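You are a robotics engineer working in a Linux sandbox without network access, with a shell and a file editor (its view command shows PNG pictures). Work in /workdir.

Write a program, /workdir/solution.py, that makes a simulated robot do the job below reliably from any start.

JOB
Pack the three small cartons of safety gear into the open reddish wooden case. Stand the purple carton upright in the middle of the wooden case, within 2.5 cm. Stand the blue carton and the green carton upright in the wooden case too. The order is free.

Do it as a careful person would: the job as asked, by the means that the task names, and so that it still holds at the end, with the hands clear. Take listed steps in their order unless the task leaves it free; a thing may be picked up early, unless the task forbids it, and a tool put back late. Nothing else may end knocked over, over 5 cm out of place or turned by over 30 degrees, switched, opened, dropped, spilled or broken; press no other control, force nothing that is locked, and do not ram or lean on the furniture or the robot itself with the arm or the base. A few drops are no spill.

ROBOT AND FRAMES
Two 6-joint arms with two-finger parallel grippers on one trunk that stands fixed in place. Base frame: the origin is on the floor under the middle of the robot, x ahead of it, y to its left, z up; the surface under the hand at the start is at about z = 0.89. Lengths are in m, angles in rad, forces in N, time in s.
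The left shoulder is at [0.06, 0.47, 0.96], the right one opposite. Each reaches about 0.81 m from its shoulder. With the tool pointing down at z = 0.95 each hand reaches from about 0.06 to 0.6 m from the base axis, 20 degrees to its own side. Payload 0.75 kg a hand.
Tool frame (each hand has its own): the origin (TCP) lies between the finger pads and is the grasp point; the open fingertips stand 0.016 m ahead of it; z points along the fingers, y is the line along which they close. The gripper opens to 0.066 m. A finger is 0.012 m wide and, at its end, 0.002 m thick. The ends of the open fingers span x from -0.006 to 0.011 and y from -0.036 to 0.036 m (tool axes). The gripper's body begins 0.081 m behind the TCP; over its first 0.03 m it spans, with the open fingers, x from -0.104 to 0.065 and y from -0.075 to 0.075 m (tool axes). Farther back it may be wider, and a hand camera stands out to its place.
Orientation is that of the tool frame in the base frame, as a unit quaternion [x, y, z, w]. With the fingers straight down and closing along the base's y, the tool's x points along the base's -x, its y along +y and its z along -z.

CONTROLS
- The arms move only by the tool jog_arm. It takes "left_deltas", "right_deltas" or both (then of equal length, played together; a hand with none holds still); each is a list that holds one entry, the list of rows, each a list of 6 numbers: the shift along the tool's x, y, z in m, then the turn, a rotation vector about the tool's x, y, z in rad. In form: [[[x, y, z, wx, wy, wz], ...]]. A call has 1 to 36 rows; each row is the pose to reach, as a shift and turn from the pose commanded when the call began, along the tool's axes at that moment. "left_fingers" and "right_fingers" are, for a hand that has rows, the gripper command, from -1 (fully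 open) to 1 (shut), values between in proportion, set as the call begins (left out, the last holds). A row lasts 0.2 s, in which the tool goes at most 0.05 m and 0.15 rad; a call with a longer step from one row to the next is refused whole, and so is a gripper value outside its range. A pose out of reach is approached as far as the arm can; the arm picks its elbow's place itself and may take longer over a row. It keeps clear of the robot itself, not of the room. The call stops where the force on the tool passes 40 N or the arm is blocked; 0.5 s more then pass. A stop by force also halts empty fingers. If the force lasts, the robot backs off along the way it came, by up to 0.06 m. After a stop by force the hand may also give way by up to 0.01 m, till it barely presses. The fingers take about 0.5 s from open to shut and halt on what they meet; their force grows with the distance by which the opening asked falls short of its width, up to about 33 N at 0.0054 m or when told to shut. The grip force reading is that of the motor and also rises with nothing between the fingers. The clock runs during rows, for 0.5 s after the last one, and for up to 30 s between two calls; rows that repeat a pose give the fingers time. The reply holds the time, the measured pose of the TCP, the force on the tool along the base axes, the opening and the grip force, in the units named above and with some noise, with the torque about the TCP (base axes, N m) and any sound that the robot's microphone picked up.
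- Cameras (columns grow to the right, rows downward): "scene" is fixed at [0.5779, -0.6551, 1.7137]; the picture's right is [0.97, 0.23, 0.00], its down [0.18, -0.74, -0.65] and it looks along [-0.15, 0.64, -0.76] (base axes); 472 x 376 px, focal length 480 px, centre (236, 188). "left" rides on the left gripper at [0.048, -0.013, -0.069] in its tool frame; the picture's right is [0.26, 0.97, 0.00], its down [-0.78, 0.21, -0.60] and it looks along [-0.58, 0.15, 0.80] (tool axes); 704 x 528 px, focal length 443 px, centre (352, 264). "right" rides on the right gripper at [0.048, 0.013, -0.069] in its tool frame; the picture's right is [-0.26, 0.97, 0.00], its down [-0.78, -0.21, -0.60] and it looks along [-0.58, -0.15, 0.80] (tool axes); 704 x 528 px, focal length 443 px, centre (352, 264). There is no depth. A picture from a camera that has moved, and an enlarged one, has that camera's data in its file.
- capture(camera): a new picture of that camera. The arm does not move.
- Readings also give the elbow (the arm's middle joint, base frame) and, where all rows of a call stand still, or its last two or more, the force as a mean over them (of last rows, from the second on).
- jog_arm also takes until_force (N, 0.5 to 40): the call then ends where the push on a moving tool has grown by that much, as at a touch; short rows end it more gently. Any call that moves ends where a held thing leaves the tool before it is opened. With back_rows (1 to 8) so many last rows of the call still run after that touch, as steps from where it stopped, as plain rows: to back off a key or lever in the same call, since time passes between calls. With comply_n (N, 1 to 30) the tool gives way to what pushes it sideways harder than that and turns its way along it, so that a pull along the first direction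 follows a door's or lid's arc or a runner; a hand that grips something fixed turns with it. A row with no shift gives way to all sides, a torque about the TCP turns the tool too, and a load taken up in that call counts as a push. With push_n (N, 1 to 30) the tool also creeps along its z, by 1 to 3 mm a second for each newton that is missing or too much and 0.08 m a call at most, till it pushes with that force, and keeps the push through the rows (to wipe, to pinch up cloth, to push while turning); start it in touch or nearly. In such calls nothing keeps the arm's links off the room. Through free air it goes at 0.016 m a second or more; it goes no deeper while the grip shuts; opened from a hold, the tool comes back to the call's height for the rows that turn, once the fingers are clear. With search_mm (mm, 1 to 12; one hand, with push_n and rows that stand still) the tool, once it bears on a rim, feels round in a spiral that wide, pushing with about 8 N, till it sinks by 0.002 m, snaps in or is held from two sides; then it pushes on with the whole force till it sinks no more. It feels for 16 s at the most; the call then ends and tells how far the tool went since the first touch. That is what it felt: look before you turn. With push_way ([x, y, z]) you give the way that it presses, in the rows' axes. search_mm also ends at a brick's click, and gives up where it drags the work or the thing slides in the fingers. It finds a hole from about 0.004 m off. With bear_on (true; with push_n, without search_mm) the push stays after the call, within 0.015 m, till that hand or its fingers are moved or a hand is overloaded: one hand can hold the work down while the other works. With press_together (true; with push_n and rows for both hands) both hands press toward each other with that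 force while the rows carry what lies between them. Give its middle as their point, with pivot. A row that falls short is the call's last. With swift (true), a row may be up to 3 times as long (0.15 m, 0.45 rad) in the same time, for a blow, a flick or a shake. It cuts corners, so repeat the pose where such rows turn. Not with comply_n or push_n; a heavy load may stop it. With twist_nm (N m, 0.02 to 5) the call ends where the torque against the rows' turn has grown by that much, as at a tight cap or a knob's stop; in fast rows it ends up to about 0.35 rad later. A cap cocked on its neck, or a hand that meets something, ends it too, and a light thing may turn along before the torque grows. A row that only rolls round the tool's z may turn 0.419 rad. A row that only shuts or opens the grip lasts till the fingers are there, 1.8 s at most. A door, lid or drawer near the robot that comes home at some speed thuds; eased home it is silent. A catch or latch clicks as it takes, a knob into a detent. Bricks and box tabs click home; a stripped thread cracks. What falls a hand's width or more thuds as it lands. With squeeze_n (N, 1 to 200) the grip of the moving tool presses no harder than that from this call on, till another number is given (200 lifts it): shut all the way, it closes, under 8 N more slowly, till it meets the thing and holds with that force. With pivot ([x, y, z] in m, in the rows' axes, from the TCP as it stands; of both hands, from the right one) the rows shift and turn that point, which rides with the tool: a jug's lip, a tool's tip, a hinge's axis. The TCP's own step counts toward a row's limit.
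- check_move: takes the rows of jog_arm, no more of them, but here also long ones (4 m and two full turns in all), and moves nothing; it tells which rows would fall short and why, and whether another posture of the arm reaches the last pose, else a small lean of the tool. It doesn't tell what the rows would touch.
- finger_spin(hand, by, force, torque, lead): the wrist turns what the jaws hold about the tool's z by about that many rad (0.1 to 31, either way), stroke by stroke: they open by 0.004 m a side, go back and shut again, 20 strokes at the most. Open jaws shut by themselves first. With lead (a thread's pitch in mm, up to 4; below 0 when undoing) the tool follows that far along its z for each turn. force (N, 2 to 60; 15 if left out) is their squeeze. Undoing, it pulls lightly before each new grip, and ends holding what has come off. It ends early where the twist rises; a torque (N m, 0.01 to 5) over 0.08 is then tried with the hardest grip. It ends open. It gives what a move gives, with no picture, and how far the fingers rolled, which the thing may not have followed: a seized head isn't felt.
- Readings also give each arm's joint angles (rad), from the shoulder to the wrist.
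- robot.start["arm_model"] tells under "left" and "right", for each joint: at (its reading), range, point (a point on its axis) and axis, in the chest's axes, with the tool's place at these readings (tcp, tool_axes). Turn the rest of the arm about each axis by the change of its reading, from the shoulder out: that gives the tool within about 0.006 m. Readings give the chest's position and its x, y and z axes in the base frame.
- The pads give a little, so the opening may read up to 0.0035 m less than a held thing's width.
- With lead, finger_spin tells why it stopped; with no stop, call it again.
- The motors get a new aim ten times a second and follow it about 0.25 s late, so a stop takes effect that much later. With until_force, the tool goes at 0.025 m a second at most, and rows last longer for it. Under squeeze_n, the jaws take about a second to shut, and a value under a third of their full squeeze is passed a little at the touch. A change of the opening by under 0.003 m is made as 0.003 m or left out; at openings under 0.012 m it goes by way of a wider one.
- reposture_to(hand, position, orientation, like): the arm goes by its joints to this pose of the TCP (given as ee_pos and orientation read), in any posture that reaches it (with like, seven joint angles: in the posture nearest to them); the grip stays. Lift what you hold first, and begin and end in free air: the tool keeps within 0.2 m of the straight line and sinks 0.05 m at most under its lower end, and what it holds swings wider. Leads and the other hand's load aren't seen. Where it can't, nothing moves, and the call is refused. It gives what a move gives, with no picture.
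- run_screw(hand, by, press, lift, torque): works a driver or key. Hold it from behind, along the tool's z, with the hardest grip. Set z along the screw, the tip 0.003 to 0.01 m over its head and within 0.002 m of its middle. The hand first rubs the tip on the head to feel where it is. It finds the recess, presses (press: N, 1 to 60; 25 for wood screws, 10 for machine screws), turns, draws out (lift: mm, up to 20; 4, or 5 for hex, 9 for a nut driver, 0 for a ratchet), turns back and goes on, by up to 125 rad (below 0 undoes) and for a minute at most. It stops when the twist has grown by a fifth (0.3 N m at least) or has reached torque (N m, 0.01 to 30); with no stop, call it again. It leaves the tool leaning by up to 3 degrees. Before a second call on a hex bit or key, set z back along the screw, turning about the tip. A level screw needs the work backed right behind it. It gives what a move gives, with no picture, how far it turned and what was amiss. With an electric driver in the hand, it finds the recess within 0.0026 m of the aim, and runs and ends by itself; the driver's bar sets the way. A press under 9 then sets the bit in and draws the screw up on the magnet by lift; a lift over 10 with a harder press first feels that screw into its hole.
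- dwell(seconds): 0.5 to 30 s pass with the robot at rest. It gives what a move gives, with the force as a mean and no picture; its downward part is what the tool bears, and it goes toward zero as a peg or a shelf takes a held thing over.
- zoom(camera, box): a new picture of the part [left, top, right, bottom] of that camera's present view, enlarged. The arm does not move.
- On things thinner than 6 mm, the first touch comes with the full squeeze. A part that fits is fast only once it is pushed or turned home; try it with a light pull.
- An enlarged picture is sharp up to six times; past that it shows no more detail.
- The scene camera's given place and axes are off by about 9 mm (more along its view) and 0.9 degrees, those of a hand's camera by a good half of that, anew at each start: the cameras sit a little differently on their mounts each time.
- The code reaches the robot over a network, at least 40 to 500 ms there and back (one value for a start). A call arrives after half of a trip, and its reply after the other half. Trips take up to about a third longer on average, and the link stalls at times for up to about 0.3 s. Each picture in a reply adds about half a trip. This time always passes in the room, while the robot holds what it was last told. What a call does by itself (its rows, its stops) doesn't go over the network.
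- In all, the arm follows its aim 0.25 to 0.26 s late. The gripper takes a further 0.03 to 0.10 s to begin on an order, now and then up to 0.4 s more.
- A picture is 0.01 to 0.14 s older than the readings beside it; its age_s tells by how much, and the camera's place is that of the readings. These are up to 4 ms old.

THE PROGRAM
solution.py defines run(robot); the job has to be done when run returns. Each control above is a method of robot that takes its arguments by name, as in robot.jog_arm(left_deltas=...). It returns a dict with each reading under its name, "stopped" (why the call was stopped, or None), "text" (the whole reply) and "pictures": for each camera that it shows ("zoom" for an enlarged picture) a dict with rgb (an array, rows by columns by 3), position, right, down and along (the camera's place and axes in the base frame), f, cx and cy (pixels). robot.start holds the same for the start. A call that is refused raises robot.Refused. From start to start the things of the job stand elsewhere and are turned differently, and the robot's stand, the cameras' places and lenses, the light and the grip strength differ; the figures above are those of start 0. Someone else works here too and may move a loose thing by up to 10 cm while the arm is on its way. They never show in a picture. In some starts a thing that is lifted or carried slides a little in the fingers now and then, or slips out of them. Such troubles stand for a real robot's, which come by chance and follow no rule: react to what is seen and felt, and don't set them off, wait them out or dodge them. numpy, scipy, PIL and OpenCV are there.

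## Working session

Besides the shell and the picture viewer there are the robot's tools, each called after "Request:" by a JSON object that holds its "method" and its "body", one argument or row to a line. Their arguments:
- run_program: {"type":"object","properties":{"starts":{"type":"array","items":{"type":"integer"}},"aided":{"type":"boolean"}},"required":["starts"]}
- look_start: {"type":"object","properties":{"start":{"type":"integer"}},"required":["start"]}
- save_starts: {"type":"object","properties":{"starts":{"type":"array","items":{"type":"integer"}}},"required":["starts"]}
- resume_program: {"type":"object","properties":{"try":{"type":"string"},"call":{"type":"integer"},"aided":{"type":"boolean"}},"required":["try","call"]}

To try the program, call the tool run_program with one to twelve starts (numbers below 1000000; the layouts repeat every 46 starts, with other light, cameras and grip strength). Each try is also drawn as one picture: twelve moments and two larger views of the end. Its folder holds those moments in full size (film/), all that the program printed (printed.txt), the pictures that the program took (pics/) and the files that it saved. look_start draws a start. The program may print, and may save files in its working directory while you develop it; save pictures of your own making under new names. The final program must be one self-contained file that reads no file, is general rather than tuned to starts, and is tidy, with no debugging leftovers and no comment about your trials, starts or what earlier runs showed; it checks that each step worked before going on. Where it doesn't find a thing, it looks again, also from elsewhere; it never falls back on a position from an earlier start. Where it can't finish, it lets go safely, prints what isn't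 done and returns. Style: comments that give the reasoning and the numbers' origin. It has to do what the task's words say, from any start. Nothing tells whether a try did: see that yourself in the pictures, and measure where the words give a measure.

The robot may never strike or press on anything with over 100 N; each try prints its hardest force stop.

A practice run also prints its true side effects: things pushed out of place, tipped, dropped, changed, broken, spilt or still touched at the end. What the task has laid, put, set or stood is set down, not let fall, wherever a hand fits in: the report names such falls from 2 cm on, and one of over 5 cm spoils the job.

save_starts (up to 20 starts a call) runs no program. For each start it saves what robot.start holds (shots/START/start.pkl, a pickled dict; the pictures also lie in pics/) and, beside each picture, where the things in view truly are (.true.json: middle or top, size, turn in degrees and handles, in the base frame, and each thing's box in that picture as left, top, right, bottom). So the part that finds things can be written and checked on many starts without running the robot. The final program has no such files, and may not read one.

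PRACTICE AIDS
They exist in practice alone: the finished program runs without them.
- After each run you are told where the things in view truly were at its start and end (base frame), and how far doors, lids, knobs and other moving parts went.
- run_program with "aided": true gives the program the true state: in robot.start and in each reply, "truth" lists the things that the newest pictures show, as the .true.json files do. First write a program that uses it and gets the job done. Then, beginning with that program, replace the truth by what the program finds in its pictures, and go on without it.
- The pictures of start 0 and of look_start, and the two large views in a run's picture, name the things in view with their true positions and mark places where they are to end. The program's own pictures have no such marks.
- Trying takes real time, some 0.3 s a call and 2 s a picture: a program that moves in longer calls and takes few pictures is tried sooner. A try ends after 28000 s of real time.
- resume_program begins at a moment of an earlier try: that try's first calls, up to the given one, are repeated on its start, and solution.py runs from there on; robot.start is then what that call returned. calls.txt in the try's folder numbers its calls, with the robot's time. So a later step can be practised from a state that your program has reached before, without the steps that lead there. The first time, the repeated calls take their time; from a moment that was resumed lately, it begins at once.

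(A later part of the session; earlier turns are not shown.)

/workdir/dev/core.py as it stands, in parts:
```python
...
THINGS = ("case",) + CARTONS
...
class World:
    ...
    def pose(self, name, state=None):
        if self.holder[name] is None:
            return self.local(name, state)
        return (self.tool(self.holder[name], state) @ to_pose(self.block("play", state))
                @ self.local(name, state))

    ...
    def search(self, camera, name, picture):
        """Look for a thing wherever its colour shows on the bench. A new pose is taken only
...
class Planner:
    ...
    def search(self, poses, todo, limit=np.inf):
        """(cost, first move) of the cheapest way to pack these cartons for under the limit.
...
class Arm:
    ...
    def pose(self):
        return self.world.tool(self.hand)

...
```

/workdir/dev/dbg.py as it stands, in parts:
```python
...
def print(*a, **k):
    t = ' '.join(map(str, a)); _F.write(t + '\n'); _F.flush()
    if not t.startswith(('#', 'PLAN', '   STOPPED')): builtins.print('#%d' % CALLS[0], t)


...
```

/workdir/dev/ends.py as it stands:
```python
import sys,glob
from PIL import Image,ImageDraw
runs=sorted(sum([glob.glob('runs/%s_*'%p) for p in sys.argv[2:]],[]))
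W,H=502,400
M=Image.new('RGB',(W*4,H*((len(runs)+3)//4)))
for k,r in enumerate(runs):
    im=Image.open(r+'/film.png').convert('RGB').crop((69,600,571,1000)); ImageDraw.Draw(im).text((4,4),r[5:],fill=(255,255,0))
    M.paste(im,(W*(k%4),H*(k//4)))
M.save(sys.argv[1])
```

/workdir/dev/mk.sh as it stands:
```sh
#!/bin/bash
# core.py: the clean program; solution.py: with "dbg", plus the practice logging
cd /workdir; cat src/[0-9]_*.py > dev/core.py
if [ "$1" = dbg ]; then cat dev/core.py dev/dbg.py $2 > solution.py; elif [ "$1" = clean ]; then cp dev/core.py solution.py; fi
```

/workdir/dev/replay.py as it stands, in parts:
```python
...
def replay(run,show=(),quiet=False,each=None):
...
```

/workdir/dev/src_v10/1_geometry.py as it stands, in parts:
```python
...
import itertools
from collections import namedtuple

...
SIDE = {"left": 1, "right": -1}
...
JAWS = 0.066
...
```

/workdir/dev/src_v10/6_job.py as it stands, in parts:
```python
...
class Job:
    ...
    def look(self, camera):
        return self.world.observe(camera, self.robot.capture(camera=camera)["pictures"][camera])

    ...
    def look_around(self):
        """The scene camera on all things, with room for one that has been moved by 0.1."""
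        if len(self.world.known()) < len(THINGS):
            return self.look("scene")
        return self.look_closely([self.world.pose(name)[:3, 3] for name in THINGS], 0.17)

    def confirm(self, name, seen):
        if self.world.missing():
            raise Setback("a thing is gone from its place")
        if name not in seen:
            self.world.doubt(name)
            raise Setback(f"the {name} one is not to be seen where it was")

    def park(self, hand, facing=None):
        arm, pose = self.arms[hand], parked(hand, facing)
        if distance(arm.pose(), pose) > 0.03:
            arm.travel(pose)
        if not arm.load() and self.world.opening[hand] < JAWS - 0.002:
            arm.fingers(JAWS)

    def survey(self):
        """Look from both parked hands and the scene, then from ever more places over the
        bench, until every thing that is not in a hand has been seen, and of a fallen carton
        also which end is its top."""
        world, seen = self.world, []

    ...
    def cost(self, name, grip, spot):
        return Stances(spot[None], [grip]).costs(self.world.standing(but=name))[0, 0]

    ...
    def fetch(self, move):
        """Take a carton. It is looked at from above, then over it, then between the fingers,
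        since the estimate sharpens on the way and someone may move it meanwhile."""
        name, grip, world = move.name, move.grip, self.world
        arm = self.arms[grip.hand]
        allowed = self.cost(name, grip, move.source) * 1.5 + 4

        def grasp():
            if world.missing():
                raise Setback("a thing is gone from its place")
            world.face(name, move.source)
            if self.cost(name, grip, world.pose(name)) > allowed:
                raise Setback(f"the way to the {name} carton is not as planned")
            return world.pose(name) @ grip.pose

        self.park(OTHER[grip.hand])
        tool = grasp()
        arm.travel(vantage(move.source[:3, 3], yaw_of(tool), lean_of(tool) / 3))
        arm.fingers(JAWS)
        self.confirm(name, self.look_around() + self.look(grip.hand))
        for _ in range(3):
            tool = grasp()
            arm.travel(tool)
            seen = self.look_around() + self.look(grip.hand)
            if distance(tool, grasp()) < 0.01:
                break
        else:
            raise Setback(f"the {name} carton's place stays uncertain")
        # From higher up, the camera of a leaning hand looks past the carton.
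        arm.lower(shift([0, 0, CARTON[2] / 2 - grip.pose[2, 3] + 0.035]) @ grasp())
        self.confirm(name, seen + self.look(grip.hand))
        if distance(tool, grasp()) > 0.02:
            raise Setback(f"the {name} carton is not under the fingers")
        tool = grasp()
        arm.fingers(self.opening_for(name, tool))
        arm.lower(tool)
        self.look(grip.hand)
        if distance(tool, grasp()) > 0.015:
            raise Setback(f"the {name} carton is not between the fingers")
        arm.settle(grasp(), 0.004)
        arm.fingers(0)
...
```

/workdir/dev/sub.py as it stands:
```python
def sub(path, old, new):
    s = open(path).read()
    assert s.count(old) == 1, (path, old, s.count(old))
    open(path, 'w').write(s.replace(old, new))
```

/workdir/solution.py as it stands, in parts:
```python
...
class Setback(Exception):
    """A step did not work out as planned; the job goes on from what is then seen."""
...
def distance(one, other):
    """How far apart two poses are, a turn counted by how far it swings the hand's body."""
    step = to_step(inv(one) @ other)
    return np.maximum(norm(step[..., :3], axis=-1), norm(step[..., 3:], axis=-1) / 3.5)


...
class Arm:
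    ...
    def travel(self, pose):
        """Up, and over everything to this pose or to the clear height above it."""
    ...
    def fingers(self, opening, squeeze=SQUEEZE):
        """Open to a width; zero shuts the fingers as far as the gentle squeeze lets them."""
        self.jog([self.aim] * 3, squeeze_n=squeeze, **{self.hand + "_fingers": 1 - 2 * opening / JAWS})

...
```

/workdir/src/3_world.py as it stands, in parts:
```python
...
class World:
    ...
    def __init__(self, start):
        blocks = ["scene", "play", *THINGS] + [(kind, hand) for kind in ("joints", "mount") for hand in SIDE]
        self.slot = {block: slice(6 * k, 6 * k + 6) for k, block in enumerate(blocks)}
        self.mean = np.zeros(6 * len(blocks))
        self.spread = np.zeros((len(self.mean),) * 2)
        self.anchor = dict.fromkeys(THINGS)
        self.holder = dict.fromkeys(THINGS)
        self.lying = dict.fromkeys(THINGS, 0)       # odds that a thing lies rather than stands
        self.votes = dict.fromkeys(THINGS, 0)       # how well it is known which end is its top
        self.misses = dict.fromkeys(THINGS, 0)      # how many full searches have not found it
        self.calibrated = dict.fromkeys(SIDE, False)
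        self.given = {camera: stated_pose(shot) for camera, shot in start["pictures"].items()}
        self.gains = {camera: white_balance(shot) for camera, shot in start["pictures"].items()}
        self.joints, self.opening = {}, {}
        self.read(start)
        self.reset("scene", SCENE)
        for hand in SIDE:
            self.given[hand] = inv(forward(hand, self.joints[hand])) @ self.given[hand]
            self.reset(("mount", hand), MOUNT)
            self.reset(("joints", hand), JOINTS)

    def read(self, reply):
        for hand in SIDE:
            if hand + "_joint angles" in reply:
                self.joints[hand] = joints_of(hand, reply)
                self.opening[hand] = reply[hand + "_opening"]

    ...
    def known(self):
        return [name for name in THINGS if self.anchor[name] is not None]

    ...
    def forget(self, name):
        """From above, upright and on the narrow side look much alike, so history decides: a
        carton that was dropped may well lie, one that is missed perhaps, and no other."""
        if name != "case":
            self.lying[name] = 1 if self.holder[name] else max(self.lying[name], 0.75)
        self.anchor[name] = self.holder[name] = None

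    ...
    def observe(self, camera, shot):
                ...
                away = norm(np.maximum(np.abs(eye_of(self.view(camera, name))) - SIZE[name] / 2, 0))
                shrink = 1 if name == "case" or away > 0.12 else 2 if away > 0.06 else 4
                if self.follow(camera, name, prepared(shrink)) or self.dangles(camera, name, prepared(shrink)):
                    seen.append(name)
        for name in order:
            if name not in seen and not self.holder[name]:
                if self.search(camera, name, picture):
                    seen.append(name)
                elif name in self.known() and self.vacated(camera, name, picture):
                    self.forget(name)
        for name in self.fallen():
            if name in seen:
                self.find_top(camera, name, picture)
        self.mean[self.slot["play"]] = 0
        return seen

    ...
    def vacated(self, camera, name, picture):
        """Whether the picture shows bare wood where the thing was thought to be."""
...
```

```bash
cd /workdir && cat > /tmp/e.py <<'EOF'
import sys; sys.path.insert(0,'dev')
from sub import sub
sub('src/1_geometry.py', 'from collections import namedtuple', 'from collections import Counter, namedtuple')
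sub('src/3_world.py', '''        self.calibrated = dict.fromkeys(SIDE, False)
''', '''        self.alarms = Counter()                     # how often a camera has shown its place bare
        self.calibrated = dict.fromkeys(SIDE, False)
''')
sub('src/3_world.py', '''                elif name in self.known() and self.vacated(camera, name, picture):
                    self.forget(name)
''', '''                elif name in self.known() and self.vacated(camera, name, picture):
                    # Things seldom move: a camera that keeps missing one mistakes its colour.
                    self.alarms[camera, name] += 1
                    if self.alarms[camera, name] <= 3:
                        self.forget(name)
''')
sub('src/6_job.py', '''        allowed = self.cost(name, grip, move.source) * 1.5 + 4

        def grasp():''', '''        allowed = self.cost(name, grip, move.source) * 1.5 + 4
        landmarks = set()       # what the hand's own camera has shown on the way

        def look_from_hand():
            seen = self.look(grip.hand)
            landmarks.update(seen)
            return seen

        def grasp():''')
sub('src/6_job.py', '''        arm.fingers(JAWS)
        self.confirm(name, self.look_around() + self.look(grip.hand))
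        for _ in range(3):
            tool = grasp()
            arm.travel(tool)
            seen = self.look_around() + self.look(grip.hand)
''', '''        arm.fingers(JAWS)
        self.confirm(name, self.look_around() + look_from_hand())
        for _ in range(3):
            tool = grasp()
            arm.travel(tool)
            seen = self.look_around() + look_from_hand()
''')
sub('src/6_job.py', '''        self.confirm(name, seen + self.look(grip.hand))
        if distance(tool, grasp()) > 0.02:
''', '''        self.confirm(name, seen + look_from_hand())
        # Only that camera tells where the hand truly is, so other ways are tried first.
        if not landmarks and len(self.failures) < 4:
            raise Setback(f"the {grip.hand} camera shows nothing to guide the hand by")
        if distance(tool, grasp()) > 0.02:
''')
EOF
python /tmp/e.py && bash dev/mk.sh dbg && python -c "import ast;ast.parse(open('solution.py').read())"
```

```text
(no output)
```

Request:
{"method": "run_program", "body": {
  "starts": [571,582,43]
}}

```text
start 571: the program ran to its end; ended at 242 s after 199 calls; force stops 0; side effects: none; picture: runs/078_start571/film.png
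truly, at the start (base frame, m): box of mask filters middle [0.381, -0.097, 0.94], turned 90.0 degrees; cherry box top [0.694, -0.116, 0.9], turned -65.0 degrees; box of nitrile gloves middle [0.335, -0.211, 0.94], turned 143.0 degrees; box of lens wipes middle [0.451, 0.179, 0.94], turned 125.0 degrees; cherry box middle [0.694, -0.116, 0.925], turned -65.0 degrees
truly, at the end (base frame, m): box of mask filters middle [0.694, -0.115, 0.95], turned 25.0 degrees; cherry box top [0.694, -0.116, 0.9], turned -65.0 degrees; box of nitrile gloves middle [0.643, -0.195, 0.95], turned -170.0 degrees; box of lens wipes middle [0.61, -0.102, 0.95], turned 40.0 degrees
#199 All cartons are packed.

start 582: the program ran to its end; ended at 194 s after 166 calls; force stops 0; side effects: none; picture: runs/078_start582/film.png
truly, at the start (base frame, m): box of mask filters middle [0.319, 0.044, 0.94], turned 90.0 degrees; cherry box top [0.588, -0.014, 0.9], turned 138.0 degrees; box of nitrile gloves middle [0.322, -0.078, 0.94], turned 38.0 degrees; box of lens wipes middle [0.382, 0.054, 0.94], turned 88.0 degrees; cherry box middle [0.588, -0.014, 0.925], turned 138.0 degrees
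truly, at the end (base frame, m): box of mask filters middle [0.591, -0.015, 0.95], turned -131.0 degrees; cherry box top [0.588, -0.014, 0.9], turned 138.0 degrees; box of nitrile gloves middle [0.513, -0.039, 0.95], turned 62.0 degrees; box of lens wipes middle [0.611, 0.073, 0.95], turned 139.0 degrees; hex bolt middle [0.397, 0.648, 0.898], turned 40.0 degrees; sanding blank middle [0.553, 0.52, 0.905], turned 70.0 degrees
#166 All cartons are packed.

start 43: the program ran to its end; ended at 150 s after 129 calls; force stops 0; side effects: none; picture: runs/078_start43/film.png
truly, at the start (base frame, m): box of mask filters middle [0.561, 0.007, 0.94], turned 90.0 degrees; cherry box top [0.701, 0.207, 0.9], turned 179.0 degrees; box of nitrile gloves middle [0.378, 0.013, 0.94], turned -67.0 degrees; box of lens wipes middle [0.384, 0.327, 0.94], turned 132.0 degrees
truly, at the end (base frame, m): box of mask filters middle [0.701, 0.204, 0.95], turned 119.0 degrees; box of nitrile gloves middle [0.664, 0.284, 0.95], turned -1.0 degrees; box of lens wipes middle [0.67, 0.123, 0.95], turned 164.0 degrees; hex bolt middle [0.447, 0.648, 0.898], turned 40.0 degrees
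#129 All cartons are packed.
```

```bash
cd /workdir && md5sum solution.py dev/core.py && ls runs | tail -6 && for r in runs/078_*; do echo == $r; grep -v '^#[0-9]* look' $r/trace.txt | grep -E 'PLAN|anew|slid|STOP|DANG' ; python - "$r" <<'EOF'
import sys,re
F=[]
for l in open(sys.argv[1]+'/trace.txt'):
    m=re.search(r'miss \[(.*?)\] .*F\[(.*?)\]',l)
    if m: F.append((max(abs(float(x)) for x in m.group(2).split()),max(abs(float(x)) for x in m.group(1).split()),l.strip()))
for f in sorted(F)[-3:]: print(f[2])
EOF
done
```

```text
58deadbc3d968bb99232cf4de472380d  solution.py
747903ef23dad8439311c5eb6878c836  dev/core.py
075_start591
076_start571
076_start582
078_start43
078_start571
078_start582
== runs/078_start43
PLAN purple left lean 75 d18 b15 to (0,-0) cost 9.7/2.3 3.4s
PLAN purple left lean 74 d18 b16 to (0,-0) cost 0.0/1.8 0.6s
PLAN green left lean 50 d33 b15 to (-30,-80) cost 0.0/2.1 0.6s
PLAN green left lean 50 d39 b17 to (-30,-80) cost 0.0/4.6 0.4s
PLAN blue left lean 30 d33 b15 to (-40,80) cost 0.0/2.5 0.2s
PLAN blue left lean 30 d35 b15 to (-40,80) cost 0.0/2.8 0.2s
PLAN none
PLAN none
#103   l t126 n60 to [ 659  282 1095] miss [ 0.8 -3.6  5. ] 1.0deg F[-25   8 -11] open 38.4 q4 64
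#19   l t28 n1 to [ 568   18 1015] miss [ 1.5  0.4 -0.6] 0.5deg F[-27  12  -1] open 66.0 q4 62
#75   l t92 n1 to [662 127 986] miss [-0.6  0.2 -3.8] 0.5deg F[ 27 -17   1] open 38.4 q4 38
== runs/078_start571
PLAN purple right lean 0 d52 b-0 to (152,274) cost 0.0/0.0 3.8s
PLAN purple right lean -1 d54 b1 to (150,275) cost 0.0/0.1 1.9s
PLAN purple right lean 60 d46 b-0 to (-0,0) cost 0.0/3.1 3.2s
PLAN purple right lean 58 d47 b-2 to (-0,0) cost 0.0/2.3 1.6s
PLAN green left lean 15 d52 b-0 to (307,138) cost 0.0/0.1 1.8s
PLAN green left lean 15 d58 b0 to (256,196) cost 0.0/0.2 1.6s
PLAN green right lean 40 d33 b15 to (50,70) cost 0.0/3.2 1.5s
PLAN green right lean 40 d36 b15 to (50,70) cost 0.0/4.0 1.4s
PLAN blue right lean 30 d33 b15 to (-50,80) cost 0.0/6.2 0.3s
PLAN blue right lean 31 d35 b15 to (-50,80) cost 0.0/6.6 0.3s
PLAN none
PLAN none
#151   r t192 n18 to [ 601 -113 1042] miss [-0.  -2.9  0.3] 0.5deg F[-21 -14  -7] open 54.6 q4 54
#181   r t225 n22 to [ 630 -200  991] miss [-0.8  1.7  1.5] 0.4deg F[22 13  3] open 38.6 q4 54 nl
#47   r t66 n60 to [ 305  -54 1070] miss [ 0.7 -0.8  1.7] 0.4deg F[10 25  8] open 65.5 q4 103
== runs/078_start582
PLAN green left lean 50 d18 b15 to (-40,80) cost 11.1/1.9 6.2s
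PLAN green left lean 49 d21 b16 to (-40,80) cost 0.0/1.8 3.3s
PLAN purple left lean 15 d52 b-0 to (-240,-136) cost 0.0/0.1 1.5s
PLAN purple left lean 15 d55 b1 to (-240,-136) cost 0.0/0.2 1.2s
PLAN purple right lean 50 d52 b-0 to (0,-0) cost 0.0/0.8 1.3s
PLAN purple right lean 50 d54 b0 to (0,-0) cost 0.0/0.8 0.6s
PLAN blue right lean 40 d46 b-0 to (-40,-70) cost 0.3/3.4 0.6s
PLAN blue right lean 40 d46 b3 to (-40,-70) cost 0.0/3.3 0.6s
PLAN none
PLAN none
#106   r t132 n1 to [ 585  -11 1074] miss [ 0.6 -0.1 -3. ] 0.3deg F[-26 -20 -10] open 38.4 q4 36
#82   r t107 n60 to [ 235   42 1070] miss [-2.7 -3.5 -3.7] 0.3deg F[ -5 -27 -13] open 66.1 q4 87
#89   r t112 n1 to [ 314   44 1031] miss [-1.3 -1.6  1.5] 0.2deg F[ 5 29  4] open 66.1 q4 79
```

```bash
cd /workdir && python dev/ends.py dev/a.png 078 && grep -n "alarms\|landmarks" src/*.py
```

```text
src/3_world.py:36:        self.alarms = Counter()                     # how often a camera has shown its place bare
src/3_world.py:230:                    self.alarms[camera, name] += 1
src/3_world.py:231:                    if self.alarms[camera, name] <= 3:
src/6_job.py:134:        landmarks = set()       # what the hand's own camera has shown on the way
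src/6_job.py:138:            landmarks.update(seen)
src/6_job.py:166:        if not landmarks and len(self.failures) < 4:
```

View /workdir/dev/a.png

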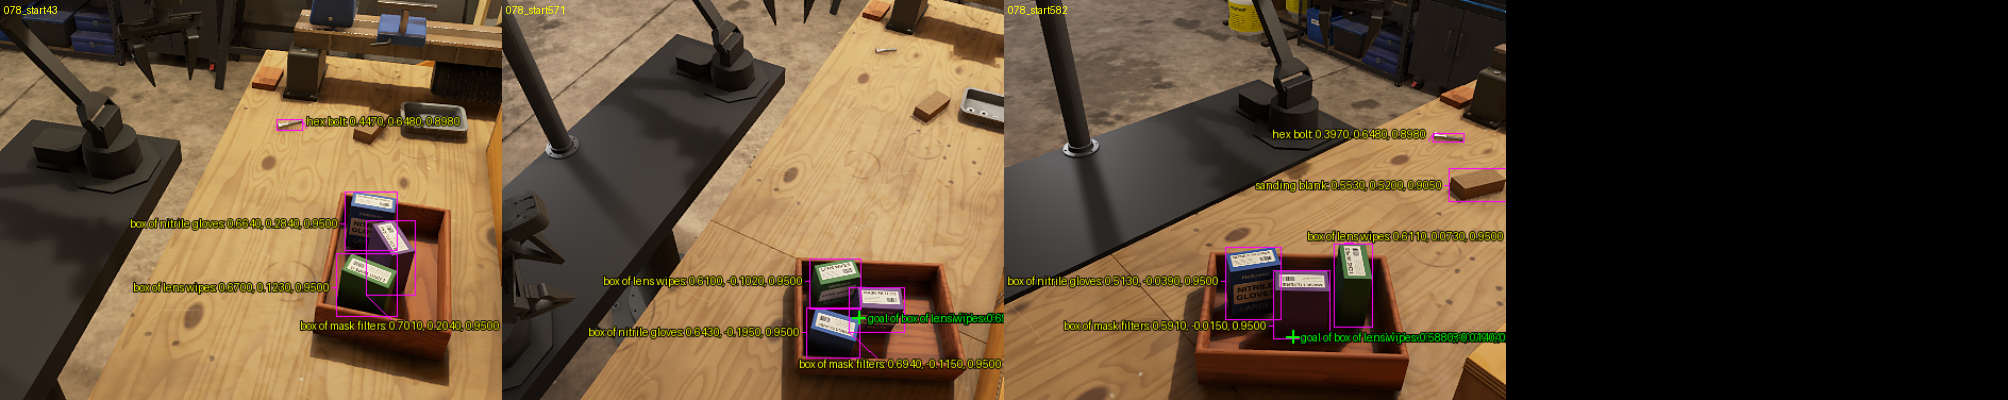

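```bash
cd /workdir && bash dev/mk.sh clean && md5sum solution.py && wc -l solution.py && awk 'length>120{print FILENAME": "FNR": "length}' solution.py; python -m pyflakes solution.py 2>&1 | head; python - <<'EOF'
import ast,re,collections
s=open('solution.py').read();t=ast.parse(s)
words=collections.Counter(re.findall(r'[A-Za-z_]\w*',s))
defs=[n.name for n in ast.walk(t) if isinstance(n,(ast.FunctionDef,ast.ClassDef))]
defs+=[x.id for n in ast.walk(t) if isinstance(n,ast.Assign) for y in n.targets for x in ast.walk(y) if isinstance(x,ast.Name)]
defs+=[x.attr for n in ast.walk(t) if isinstance(n,ast.Assign) for y in n.targets for x in ast.walk(y) if isinstance(x,ast.Attribute)]
print('used once:',sorted({d for d in defs if words[d]<2}))
for i,l in enumerate(s.split('\n'),1):
    if re.search(r'\b(open\(|pickle|truth|trial|start \d|debug|TODO|tries|runs? show)',l): print(i,l)
EOF
diff dev/final_v5.py solution.py
```

```text
747903ef23dad8439311c5eb6878c836  solution.py
1818 solution.py
python3.13: No module named pyflakes
used once: []
14c14
< from collections import namedtuple
---
> from collections import Counter, namedtuple
232,238c232,258
< def red_gain(rgb):
<     """Makes up for a camera's colour cast: the plywood, which is most of what is wooden in a
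<     view of the bench, should lie 0.115 under the case's bound."""
<     rgb = cv2.GaussianBlur(rgb.astype(np.float32), (0, 0), 2)
<     plywood = tint(rgb, "case")[(chroma(rgb)[1] < -0.3) & (rgb.max(-1) > 50)]
<     plywood = plywood[np.abs(plywood + 0.115) < 0.15]
<     return np.exp(-np.median(plywood) - 0.115) if len(plywood) > 1000 else 1
---
> def stated_pose(shot):
>     pose = shift(shot["position"])
>     pose[:3, :3] = Rotation.from_matrix(np.c_[shot["right"], shot["down"], shot["along"]]).as_matrix()
>     return pose
> 
> 
> def white_balance(shot):
>     """Gains for red, green and blue that make up for a camera's colour cast. The bench is known
>     by its place, not its colour, and most of what is bright there is plywood."""
>     picture, gains = Picture(shot), np.ones(3)
>     grid = itertools.product(np.arange(0.25, 0.8, 0.004), np.arange(-0.9, 0.9, 0.004), [BENCH])
>     pixels = picture.project(apply(inv(stated_pose(shot)), np.array(list(grid))))
>     colours = picture.at(picture.soft, pixels[picture.inside(pixels)])
>     level = colours.max(-1)
>     lit = level > 0.5 * np.percentile(np.r_[level, 100], 80)
>     plywood = colours[lit & (level < 250)]
>     if len(plywood) < 200:
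>         return gains
>     # Lit plywood has the ratios (0.28, -0.52). Shade and glare move them by up to 0.18, so blue
>     # is put right only beyond that, and not where overexposure has left just the shadows.
>     cast = np.median(chroma(plywood)[:2], axis=1) - [0.28, -0.52]
>     trust = len(plywood) / lit.sum() * norm(cast) ** 4 / (norm(cast) ** 4 + 0.18 ** 4)
>     gains[2] = np.exp(-trust * cast[1])
>     # Red then puts the plywood 0.115 under the case's bound, which shade does not alter.
>     for _ in range(2):
>         gains[0] *= np.exp(-np.median(tint(plywood * gains, "case")) - 0.115)
>     return gains
315,316c335,336
<     def __init__(self, shot, shrink=1, red=1):
<         self.rgb = cv2.resize(shot["rgb"] * np.float32([red, 1, 1]), None, fx=1 / shrink, fy=1 / shrink,
---
>     def __init__(self, shot, shrink=1, gains=1):
>         self.rgb = cv2.resize(shot["rgb"] * np.float32(gains), None, fx=1 / shrink, fy=1 / shrink,
579a600
>         self.alarms = Counter()                     # how often a camera has shown its place bare
581,582c602,603
<         self.given = {camera: self.stated_pose(shot) for camera, shot in start["pictures"].items()}
<         self.red = {camera: red_gain(shot["rgb"]) for camera, shot in start["pictures"].items()}
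---
>         self.given = {camera: stated_pose(shot) for camera, shot in start["pictures"].items()}
>         self.gains = {camera: white_balance(shot) for camera, shot in start["pictures"].items()}
591,596d611
<     @staticmethod
<     def stated_pose(shot):
<         pose = shift(shot["position"])
<         pose[:3, :3] = Rotation.from_matrix(np.c_[shot["right"], shot["down"], shot["along"]]).as_matrix()
<         return pose
< 
747c762
<         picture = Picture(shot, shrink, self.red[camera])
---
>         picture = Picture(shot, shrink, self.gains[camera])
778c793,796
<                     self.forget(name)
---
>                     # Things seldom move: a camera that keeps missing one mistakes its colour.
>                     self.alarms[camera, name] += 1
>                     if self.alarms[camera, name] <= 3:
>                         self.forget(name)
1568a1587,1592
>         landmarks = set()       # what the hand's own camera has shown on the way
> 
>         def look_from_hand():
>             seen = self.look(grip.hand)
>             landmarks.update(seen)
>             return seen
1582c1606
<         self.confirm(name, self.look_around() + self.look(grip.hand))
---
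>         self.confirm(name, self.look_around() + look_from_hand())
1586c1610
<             seen = self.look_around() + self.look(grip.hand)
---
>             seen = self.look_around() + look_from_hand()
1593c1617,1620
<         self.confirm(name, seen + self.look(grip.hand))
---
>         self.confirm(name, seen + look_from_hand())
>         # Only that camera tells where the hand truly is, so other ways are tried first.
>         if not landmarks and len(self.failures) < 4:
>             raise Setback(f"the {grip.hand} camera shows nothing to guide the hand by")
```

```bash
cd /workdir && cat > dev/recast.py <<'EOF'
"""Replay logged runs with artificial colour casts; count what each camera confirms."""
import sys,pickle,collections;sys.path.insert(0,'dev')
import replay as R
from replay import *
real=pickle.load
def go(run,gains,limit=45):
    def load(f):
        L=real(f)
        for _,_,r in L:
            for c,p in r.get('pictures',{}).items():
                p['rgb']=np.clip(p['rgb']*np.exp(gains['scene' if c=='zoom' else c]),0,255).astype(np.uint8)
        return L
    R.pickle.load=load;C=collections.Counter();n=[0];last={}
    def each(k,cam,W,seen,T,before):
        C[cam[0]]+=len(seen);n[0]+=1;last['W']=W
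        if n[0]>=limit: raise StopIteration
    try: replay(run,quiet=True,each=each)
    except StopIteration: pass
    R.pickle.load=real;W=last['W']
    return dict(C),dict(W.alarms),{x:W.pose(x)[:3,3] for x in W.known()}
rng=np.random.default_rng(int(sys.argv[1]))
for run in sys.argv[2:]:
    zero={c:np.zeros(3) for c in('scene','left','right')};c0,a0,p0=go(run,zero);print(run,'plain',c0,a0,flush=True)
    for _ in range(2):
        g={c:np.array([rng.uniform(-.25,.25),0,rng.uniform(-.25,.25)]) for c in zero}
        for c in g: g[c]-=g[c].max()
        c1,a1,p1=go(run,g)
        print('   ',{c[0]:(g[c][[0,2]]-g[c][1]).round(2).tolist() for c in g},c1,a1,'off mm',[round(norm(p1[x]-p0[x])*1e3) if x in p1 and x in p0 else None for x in THINGS],flush=True)
EOF
(timeout 560 python dev/recast.py 1 063_start500 063_start502 063_start504 063_start506 > /tmp/c1.txt 2>&1 & timeout 560 python dev/recast.py 2 063_start501 063_start503 063_start505 063_start507 > /tmp/c2.txt 2>&1; wait); cat /tmp/c1.txt /tmp/c2.txt
```

```text
063_start500 plain {'s': 63, 'l': 26, 'r': 32} {}
    {'s': [0.01, 0.23], 'l': [-0.18, 0.22], 'r': [-0.09, -0.04]} {'s': 62, 'l': 26, 'r': 29} {} off mm [0, 0, 0, 0]
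    {'s': [0.16, -0.05], 'l': [0.02, -0.24], 'r': [0.13, 0.02]} {'s': 63, 'l': 26, 'r': 33} {} off mm [0, 0, 0, 0]
063_start502 plain {'s': 61, 'l': 26, 'r': 31} {}
    {'s': [-0.09, 0.14], 'l': [-0.1, -0.02], 'r': [-0.18, -0.05]} {'s': 61, 'l': 29, 'r': 32} {} off mm [2, 2, 6, 1]
    {'s': [-0.15, -0.12], 'l': [0.13, -0.11], 'r': [-0.01, 0.24]} {'s': 60, 'l': 28, 'r': 31} {} off mm [2, 2, 6, 1]
063_start504 plain {'s': 64, 'l': 26, 'r': 42} {}
    {'s': [0.23, 0.11], 'l': [0.02, -0.11], 'r': [-0.17, 0.23]} {'s': 64, 'l': 26, 'r': 44} {} off mm [2, 1, 2, 2]
    {'s': [0.01, -0.19], 'l': [0.06, 0.14], 'r': [0.06, 0.21]} {'s': 64, 'l': 26, 'r': 44} {} off mm [2, 2, 2, 2]
063_start506 plain {'s': 63, 'l': 22, 'r': 38} {}
    {'s': [-0.23, 0.01], 'l': [-0.02, -0.22], 'r': [0.07, 0.18]} {'s': 63, 'l': 22, 'r': 39} {} off mm [0, 0, 0, 0]
    {'s': [0.05, -0.12], 'l': [0.17, 0.0], 'r': [0.01, 0.13]} {'s': 63, 'l': 22, 'r': 39} {} off mm [1, 1, 1, 1]
063_start501 plain {'s': 62, 'l': 32, 'r': 42} {}
    {'s': [-0.12, -0.1], 'l': [0.16, -0.2], 'r': [0.05, 0.11]} {'s': 62, 'l': 32, 'r': 44} {} off mm [0, 1, 0, 0]
    {'s': [-0.16, -0.22], 'l': [-0.11, 0.08], 'r': [0.03, -0.17]} {'s': 63, 'l': 32, 'r': 44} {} off mm [1, 1, 0, 1]
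063_start503 plain {'s': 55, 'l': 30, 'r': 37} {}
    {'s': [-0.03, 0.08], 'l': [-0.04, 0.07], 'r': [0.23, 0.09]} {'s': 55, 'l': 30, 'r': 36} {} off mm [0, 0, 0, 0]
    {'s': [-0.05, -0.16], 'l': [-0.08, 0.01], 'r': [0.2, 0.14]} {'s': 54, 'l': 29, 'r': 37} {} off mm [1, 1, 1, 1]
063_start505 plain {'s': 62, 'l': 45, 'r': 33} {}
    {'s': [-0.09, 0.21], 'l': [-0.01, 0.1], 'r': [-0.2, -0.2]} {'s': 62, 'l': 44, 'r': 33} {} off mm [0, 0, 0, 0]
    {'s': [-0.15, 0.19], 'l': [0.09, 0.17], 'r': [0.07, -0.05]} {'s': 62, 'l': 45, 'r': 33} {} off mm [0, 0, 0, 0]
063_start507 plain {'s': 54, 'l': 53, 'r': 26} {}
    {'s': [0.01, 0.05], 'l': [0.18, -0.03], 'r': [0.2, 0.06]} {'s': 54, 'l': 53, 'r': 27} {} off mm [2, 2, 2, 2]
    {'s': [0.16, -0.0], 'l': [0.1, -0.08], 'r': [0.01, -0.14]} {'s': 53, 'l': 53, 'r': 26} {} off mm [2, 2, 1, 2]
```

```bash
cd /workdir && cp solution.py dev/final_v6.py && rm -rf dev/src_v11 && cp -r src dev/src_v11 && md5sum solution.py
```

```text
747903ef23dad8439311c5eb6878c836  solution.py
```

Request:
{"method": "run_program", "body": {
  "starts": [600,601,602,603,604,605,606,607,608,609,610,611]
}}

```text
start 600: the program ran to its end; ended at 243 s after 193 calls; force stops 0; side effects: none; picture: runs/079_start600/film.png
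truly, at the start (base frame, m): box of mask filters middle [0.353, 0.04, 0.94], turned 90.0 degrees; cherry box top [0.595, 0.016, 0.9], turned -159.0 degrees; box of nitrile gloves middle [0.484, -0.228, 0.94], turned -160.0 degrees; box of lens wipes middle [0.41, 0.06, 0.94], turned 90.0 degrees; cherry box middle [0.595, 0.016, 0.925], turned -159.0 degrees
truly, at the end (base frame, m): box of mask filters middle [0.598, 0.017, 0.95], turned -38.0 degrees; cherry box top [0.595, 0.016, 0.9], turned -159.0 degrees; box of nitrile gloves middle [0.587, -0.071, 0.95], turned -159.0 degrees; box of lens wipes middle [0.607, 0.094, 0.95], turned 126.0 degrees; wrench middle [0.389, -0.68, 0.893], turned 20.0 degrees; sanding blank middle [0.59, 0.51, 0.905], turned 70.0 degrees
The blue carton has slid by 0.019 m; it is set down to be taken anew.
All cartons are packed.

start 601: the program ran to its end; ended at 206 s after 146 calls; force stops 0; side effects: none; picture: runs/079_start601/film.png
truly, at the start (base frame, m): box of mask filters middle [0.376, 0.022, 0.94], turned 90.0 degrees; cherry box top [0.582, 0.157, 0.9], turned 108.0 degrees; box of nitrile gloves middle [0.335, -0.126, 0.94], turned -43.0 degrees; box of lens wipes middle [0.326, 0.164, 0.94], turned 86.0 degrees; cherry box middle [0.582, 0.157, 0.925], turned 108.0 degrees
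truly, at the end (base frame, m): box of mask filters middle [0.581, 0.158, 0.95], turned 93.0 degrees; cherry box top [0.582, 0.157, 0.9], turned 108.0 degrees; box of nitrile gloves middle [0.636, 0.216, 0.95], turned -72.0 degrees; box of lens wipes middle [0.525, 0.11, 0.95], turned 78.0 degrees; sanding blank middle [0.544, 0.62, 0.905], turned 70.0 degrees; cherry box middle [0.582, 0.157, 0.925], turned 108.0 degrees
Trying anew: the blue carton is not between the fingers
All cartons are packed.

start 602: the program ran to its end; ended at 291 s after 207 calls; force stops 0; side effects: none; picture: runs/079_start602/film.png
truly, at the start (base frame, m): box of mask filters middle [0.383, -0.054, 0.94], turned 90.0 degrees; cherry box top [0.65, -0.099, 0.9], turned -59.0 degrees; box of nitrile gloves middle [0.3, -0.187, 0.94], turned -151.0 degrees; box of lens wipes middle [0.282, 0.162, 0.94], turned 168.0 degrees; cherry box middle [0.65, -0.099, 0.925], turned -59.0 degrees
truly, at the end (base frame, m): box of mask filters middle [0.652, -0.101, 0.95], turned -149.0 degrees; cherry box top [0.65, -0.099, 0.9], turned -59.0 degrees; box of nitrile gloves middle [0.617, -0.177, 0.95], turned -165.0 degrees; box of lens wipes middle [0.561, -0.1, 0.95], turned -134.0 degrees; hex bolt middle [0.397, 0.648, 0.898], turned 40.0 degrees; sanding blank middle [0.59, 0.552, 0.905], turned 70.0 degrees
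All cartons are packed.

start 603: the program ran to its end; ended at 180 s after 132 calls; force stops 0; side effects: none; picture: runs/079_start603/film.png
truly, at the start (base frame, m): box of mask filters middle [0.297, 0.061, 0.94], turned 90.0 degrees; cherry box top [0.599, -0.155, 0.9], turned 170.0 degrees; box of nitrile gloves middle [0.339, -0.115, 0.94], turned 111.0 degrees; box of lens wipes middle [0.481, 0.072, 0.94], turned -162.0 degrees; cherry box middle [0.599, -0.155, 0.925], turned 170.0 degrees
truly, at the end (base frame, m): box of mask filters middle [0.599, -0.155, 0.95], turned 34.0 degrees; cherry box top [0.599, -0.155, 0.9], turned 170.0 degrees; box of nitrile gloves middle [0.617, -0.23, 0.95], turned 65.0 degrees; box of lens wipes middle [0.594, -0.071, 0.95], turned -175.0 degrees; hex bolt middle [0.397, 0.548, 0.898], turned 40.0 degrees; sanding blank middle [0.59, 0.556, 0.905], turned 70.0 degrees; cedar offcut middle [0.298, 0.75, 0.899], turned 87.0 degrees
truly, parts that move: tailstock crank turns from 0 (shut) to 1440 (open) degrees: 0 at the start, 0 to 0 on the way, 0 at the end
All cartons are packed.

start 604: the program ran to its end; ended at 189 s after 132 calls; force stops 0; side effects: none; picture: runs/079_start604/film.png
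truly, at the start (base frame, m): box of mask filters middle [0.312, -0.195, 0.94], turned 90.0 degrees; cherry box top [0.688, -0.069, 0.9], turned -17.0 degrees; box of nitrile gloves middle [0.47, -0.129, 0.94], turned 81.0 degrees; box of lens wipes middle [0.284, 0.016, 0.94], turned -48.0 degrees
truly, at the end (base frame, m): box of mask filters middle [0.687, -0.066, 0.95], turned 44.0 degrees; cherry box top [0.688, -0.069, 0.9], turned -17.0 degrees; box of nitrile gloves middle [0.71, -0.137, 0.95], turned 58.0 degrees; box of lens wipes middle [0.627, -0.133, 0.95], turned -137.0 degrees; sanding blank middle [0.59, 0.474, 0.905], turned 70.0 degrees
All cartons are packed.

start 605: the program ran to its end; ended at 270 s after 180 calls; force stops 0; side effects: none; picture: runs/079_start605/film.png
truly, at the start (base frame, m): box of mask filters middle [0.361, -0.006, 0.94], turned 90.0 degrees; cherry box top [0.58, 0.019, 0.9], turned 95.0 degrees; box of nitrile gloves middle [0.297, -0.196, 0.94], turned 59.0 degrees; box of lens wipes middle [0.291, 0.099, 0.94], turned -8.0 degrees; cherry box middle [0.58, 0.019, 0.925], turned 95.0 degrees
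truly, at the end (base frame, m): box of mask filters middle [0.582, 0.018, 0.95], turned 20.0 degrees; cherry box top [0.58, 0.019, 0.9], turned 95.0 degrees; box of nitrile gloves middle [0.505, -0.028, 0.95], turned 20.0 degrees; box of lens wipes middle [0.499, 0.052, 0.95], turned -85.0 degrees; sanding blank middle [0.522, 0.52, 0.905], turned 70.0 degrees; hex bolt middle [0.397, 0.648, 0.898], turned 40.0 degrees
Trying anew: the way to the green carton's spot is not as planned
Trying anew: the way to the green carton's spot is not as planned
All cartons are packed.

start 606: the program ran to its end; ended at 179 s after 129 calls; force stops 0; side effects: none; picture: runs/079_start606/film.png
truly, at the start (base frame, m): box of mask filters middle [0.453, -0.029, 0.94], turned 90.0 degrees; cherry box top [0.665, 0.072, 0.9], turned 12.0 degrees; box of nitrile gloves middle [0.368, -0.02, 0.94], turned -174.0 degrees; box of lens wipes middle [0.445, 0.217, 0.94], turned -70.0 degrees; wrench middle [0.439, -0.78, 0.893], turned 20.0 degrees; cherry box middle [0.665, 0.072, 0.925], turned 12.0 degrees
truly, at the end (base frame, m): box of mask filters middle [0.665, 0.072, 0.95], turned 133.0 degrees; box of nitrile gloves middle [0.643, -0.015, 0.95], turned -138.0 degrees; box of lens wipes middle [0.61, 0.138, 0.95], turned 12.0 degrees; hex bolt middle [0.447, 0.648, 0.898], turned 40.0 degrees
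All cartons are packed.

start 607: the program ran to its end; ended at 219 s after 205 calls; force stops 0; side effects: none; picture: runs/079_start607/film.png
truly, at the start (base frame, m): box of mask filters middle [0.423, 0.063, 0.94], turned 90.0 degrees; cherry box top [0.716, 0.231, 0.9], turned -103.0 degrees; box of nitrile gloves middle [0.468, -0.078, 0.94], turned -37.0 degrees; box of lens wipes middle [0.426, 0.226, 0.94], turned 46.0 degrees
truly, at the end (base frame, m): box of mask filters middle [0.716, 0.228, 0.95], turned 168.0 degrees; box of nitrile gloves middle [0.628, 0.207, 0.95], turned 18.0 degrees; box of lens wipes middle [0.656, 0.286, 0.95], turned 3.0 degrees
The green carton has slid by 0.027 m; it is set down to be taken anew.
Trying anew: the way to the green carton's spot is not as planned
The blue carton has slid by 0.015 m; it is set down to be taken anew.
All cartons are packed.

start 608: the program ran to its end; ended at 156 s after 126 calls; force stops 0; side effects: none; picture: runs/079_start608/film.png
truly, at the start (base frame, m): box of mask filters middle [0.29, 0.074, 0.94], turned 90.0 degrees; cherry box top [0.704, 0.169, 0.9], turned -18.0 degrees; box of nitrile gloves middle [0.363, 0.016, 0.94], turned 49.0 degrees; box of lens wipes middle [0.349, 0.26, 0.94], turned -37.0 degrees
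truly, at the end (base frame, m): box of mask filters middle [0.705, 0.168, 0.95], turned 163.0 degrees; cherry box top [0.704, 0.169, 0.9], turned -18.0 degrees; box of nitrile gloves middle [0.643, 0.112, 0.95], turned 163.0 degrees; box of lens wipes middle [0.689, 0.25, 0.95], turned -17.0 degrees
All cartons are packed.

start 609: the program ran to its end; ended at 185 s after 150 calls; force stops 0; side effects: none; picture: runs/079_start609/film.png
truly, at the start (base frame, m): box of mask filters middle [0.277, -0.018, 0.94], turned 90.0 degrees; cherry box top [0.585, 0.116, 0.9], turned 165.0 degrees; box of nitrile gloves middle [0.359, -0.001, 0.94], turned -133.0 degrees; box of lens wipes middle [0.289, 0.106, 0.94], turned 140.0 degrees; cherry box middle [0.585, 0.116, 0.925], turned 165.0 degrees
truly, at the end (base frame, m): box of mask filters middle [0.585, 0.113, 0.95], turned -179.0 degrees; cherry box top [0.585, 0.116, 0.9], turned 165.0 degrees; box of nitrile gloves middle [0.529, 0.057, 0.95], turned -14.0 degrees; box of lens wipes middle [0.573, 0.192, 0.95], turned 151.0 degrees; sanding blank middle [0.542, 0.57, 0.905], turned 70.0 degrees; hex bolt middle [0.397, 0.698, 0.898], turned 40.0 degrees
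The green carton has slid by 0.041 m; it is set down to be taken anew.
All cartons are packed.

start 610: the program ran to its end; ended at 194 s after 127 calls; force stops 0; side effects: none; picture: runs/079_start610/film.png
truly, at the start (base frame, m): box of mask filters middle [0.374, -0.18, 0.94], turned 90.0 degrees; cherry box top [0.57, -0.233, 0.9], turned 6.0 degrees; box of nitrile gloves middle [0.383, -0.336, 0.94], turned 131.0 degrees; box of lens wipes middle [0.419, 0.125, 0.94], turned -120.0 degrees; sanding blank middle [0.59, 0.444, 0.905], turned 70.0 degrees; hex bolt middle [0.397, 0.698, 0.898], turned 40.0 degrees; cherry box middle [0.57, -0.233, 0.925], turned 6.0 degrees; hex nut middle [0.686, 0.48, 0.899], turned 1.0 degrees; hex nut middle [0.719, 0.483, 0.899], turned -1.0 degrees; screw tray middle [0.73, 0.504, 0.905], turned 4.0 degrees; wrench middle [0.389, -0.73, 0.893], turned 20.0 degrees; hex nut middle [0.75, 0.479, 0.898], turned 2.0 degrees
truly, at the end (base frame, m): box of mask filters middle [0.569, -0.236, 0.95], turned -144.0 degrees; cherry box top [0.57, -0.233, 0.9], turned 6.0 degrees; box of nitrile gloves middle [0.609, -0.302, 0.95], turned -99.0 degrees; box of lens wipes middle [0.533, -0.163, 0.95], turned -175.0 degrees; sanding blank middle [0.59, 0.444, 0.905], turned 70.0 degrees; cherry box middle [0.57, -0.233, 0.925], turned 6.0 degrees
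All cartons are packed.

start 611: the program ran to its end; ended at 198 s after 139 calls; force stops 0; side effects: none; picture: runs/079_start611/film.png
truly, at the start (base frame, m): box of mask filters middle [0.269, -0.14, 0.94], turned 90.0 degrees; cherry box top [0.476, 0.016, 0.9], turned -112.0 degrees; box of nitrile gloves middle [0.282, -0.254, 0.94], turned -74.0 degrees; box of lens wipes middle [0.27, 0.07, 0.94], turned 90.0 degrees; cherry box middle [0.476, 0.016, 0.925], turned -112.0 degrees
truly, at the end (base frame, m): box of mask filters middle [0.472, 0.004, 0.95], turned -113.0 degrees; cherry box top [0.476, 0.016, 0.9], turned -112.0 degrees; box of nitrile gloves middle [0.534, -0.052, 0.95], turned -113.0 degrees; box of lens wipes middle [0.435, 0.065, 0.95], turned 68.0 degrees
Trying anew: the right arm was unable to reach a pose
Trying anew: the right arm was unable to reach a pose
Trying anew: the right arm was unable to reach a pose
Trying anew: the right arm was unable to reach a pose
Trying anew: the right arm was unable to reach a pose
Trying anew: the right arm was unable to reach a pose
Trying anew: the right arm was unable to reach a pose
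Trying anew: the right arm was unable to reach a pose
All cartons are packed.
```

```bash
cd /workdir && python dev/ends.py dev/a.png 079 && ls runs/079_start611 && cut -c1-260 runs/079_start611/calls.txt | head -90
```

```text
calls.txt
film
film.png
pics
printed.txt
solution.py
1 1.9 s reposture_to
2 5.4 s jog_arm
3 6.3 s reposture_to
4 8.9 s jog_arm
5 9.1 s capture
6 9.6 s capture
7 10.1 s capture
8 32.3 s jog_arm
9 33.5 s jog_arm
10 33.7 s zoom
11 34.1 s capture
12 35.8 s jog_arm
13 36.0 s zoom
14 36.4 s capture
15 37.6 s jog_arm
16 38.9 s jog_arm
17 39.0 s capture
18 40.7 s jog_arm
19 41.5 s jog_arm
20 44.4 s jog_arm
21 44.6 s capture
22 46.9 s jog_arm
23 49.3 s jog_arm
24 49.5 s capture
25 49.9 s zoom
26 50.4 s capture
27 60.0 s jog_arm
28 60.2 s capture
29 60.6 s zoom
30 61.1 s capture
31 62.2 s jog_arm
32 65.8 s jog_arm
33 66.0 s capture
34 66.5 s zoom
35 66.8 s capture
36 68.4 s jog_arm
37 69.3 s jog_arm
38 70.2 s jog_arm
39 71.1 s jog_arm
40 72.6 s jog_arm
41 74.6 s jog_arm
42 75.8 s jog_arm
43 75.9 s zoom
44 76.3 s capture
45 83.5 s jog_arm
46 86.5 s jog_arm
47 89.4 s jog_arm
48 90.7 s jog_arm
49 90.8 s zoom
50 91.2 s capture
51 92.8 s jog_arm
52 93.0 s zoom
53 93.4 s capture
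54 94.7 s jog_arm
55 96.2 s jog_arm
56 96.3 s capture
57 97.9 s jog_arm
58 101.0 s jog_arm
59 101.1 s capture
60 103.5 s jog_arm
61 105.9 s jog_arm
62 106.8 s jog_arm
63 107.8 s jog_arm
64 108.8 s jog_arm
65 109.7 s jog_arm
66 110.6 s jog_arm
67 111.5 s jog_arm
68 112.4 s jog_arm
69 112.5 s capture
70 112.9 s capture
71 113.3 s zoom
72 116.7 s reposture_to
73 121.4 s jog_arm
74 126.1 s jog_arm
75 126.2 s capture
76 126.7 s zoom
77 127.1 s capture
78 128.4 s jog_arm
79 128.6 s capture
80 129.0 s zoom
81 129.5 s capture
82 130.9 s jog_arm
83 131.1 s capture
84 131.5 s zoom
85 131.9 s capture
86 135.6 s jog_arm
87 135.8 s capture
88 136.2 s zoom
89 136.6 s capture
90 137.9 s jog_arm
```

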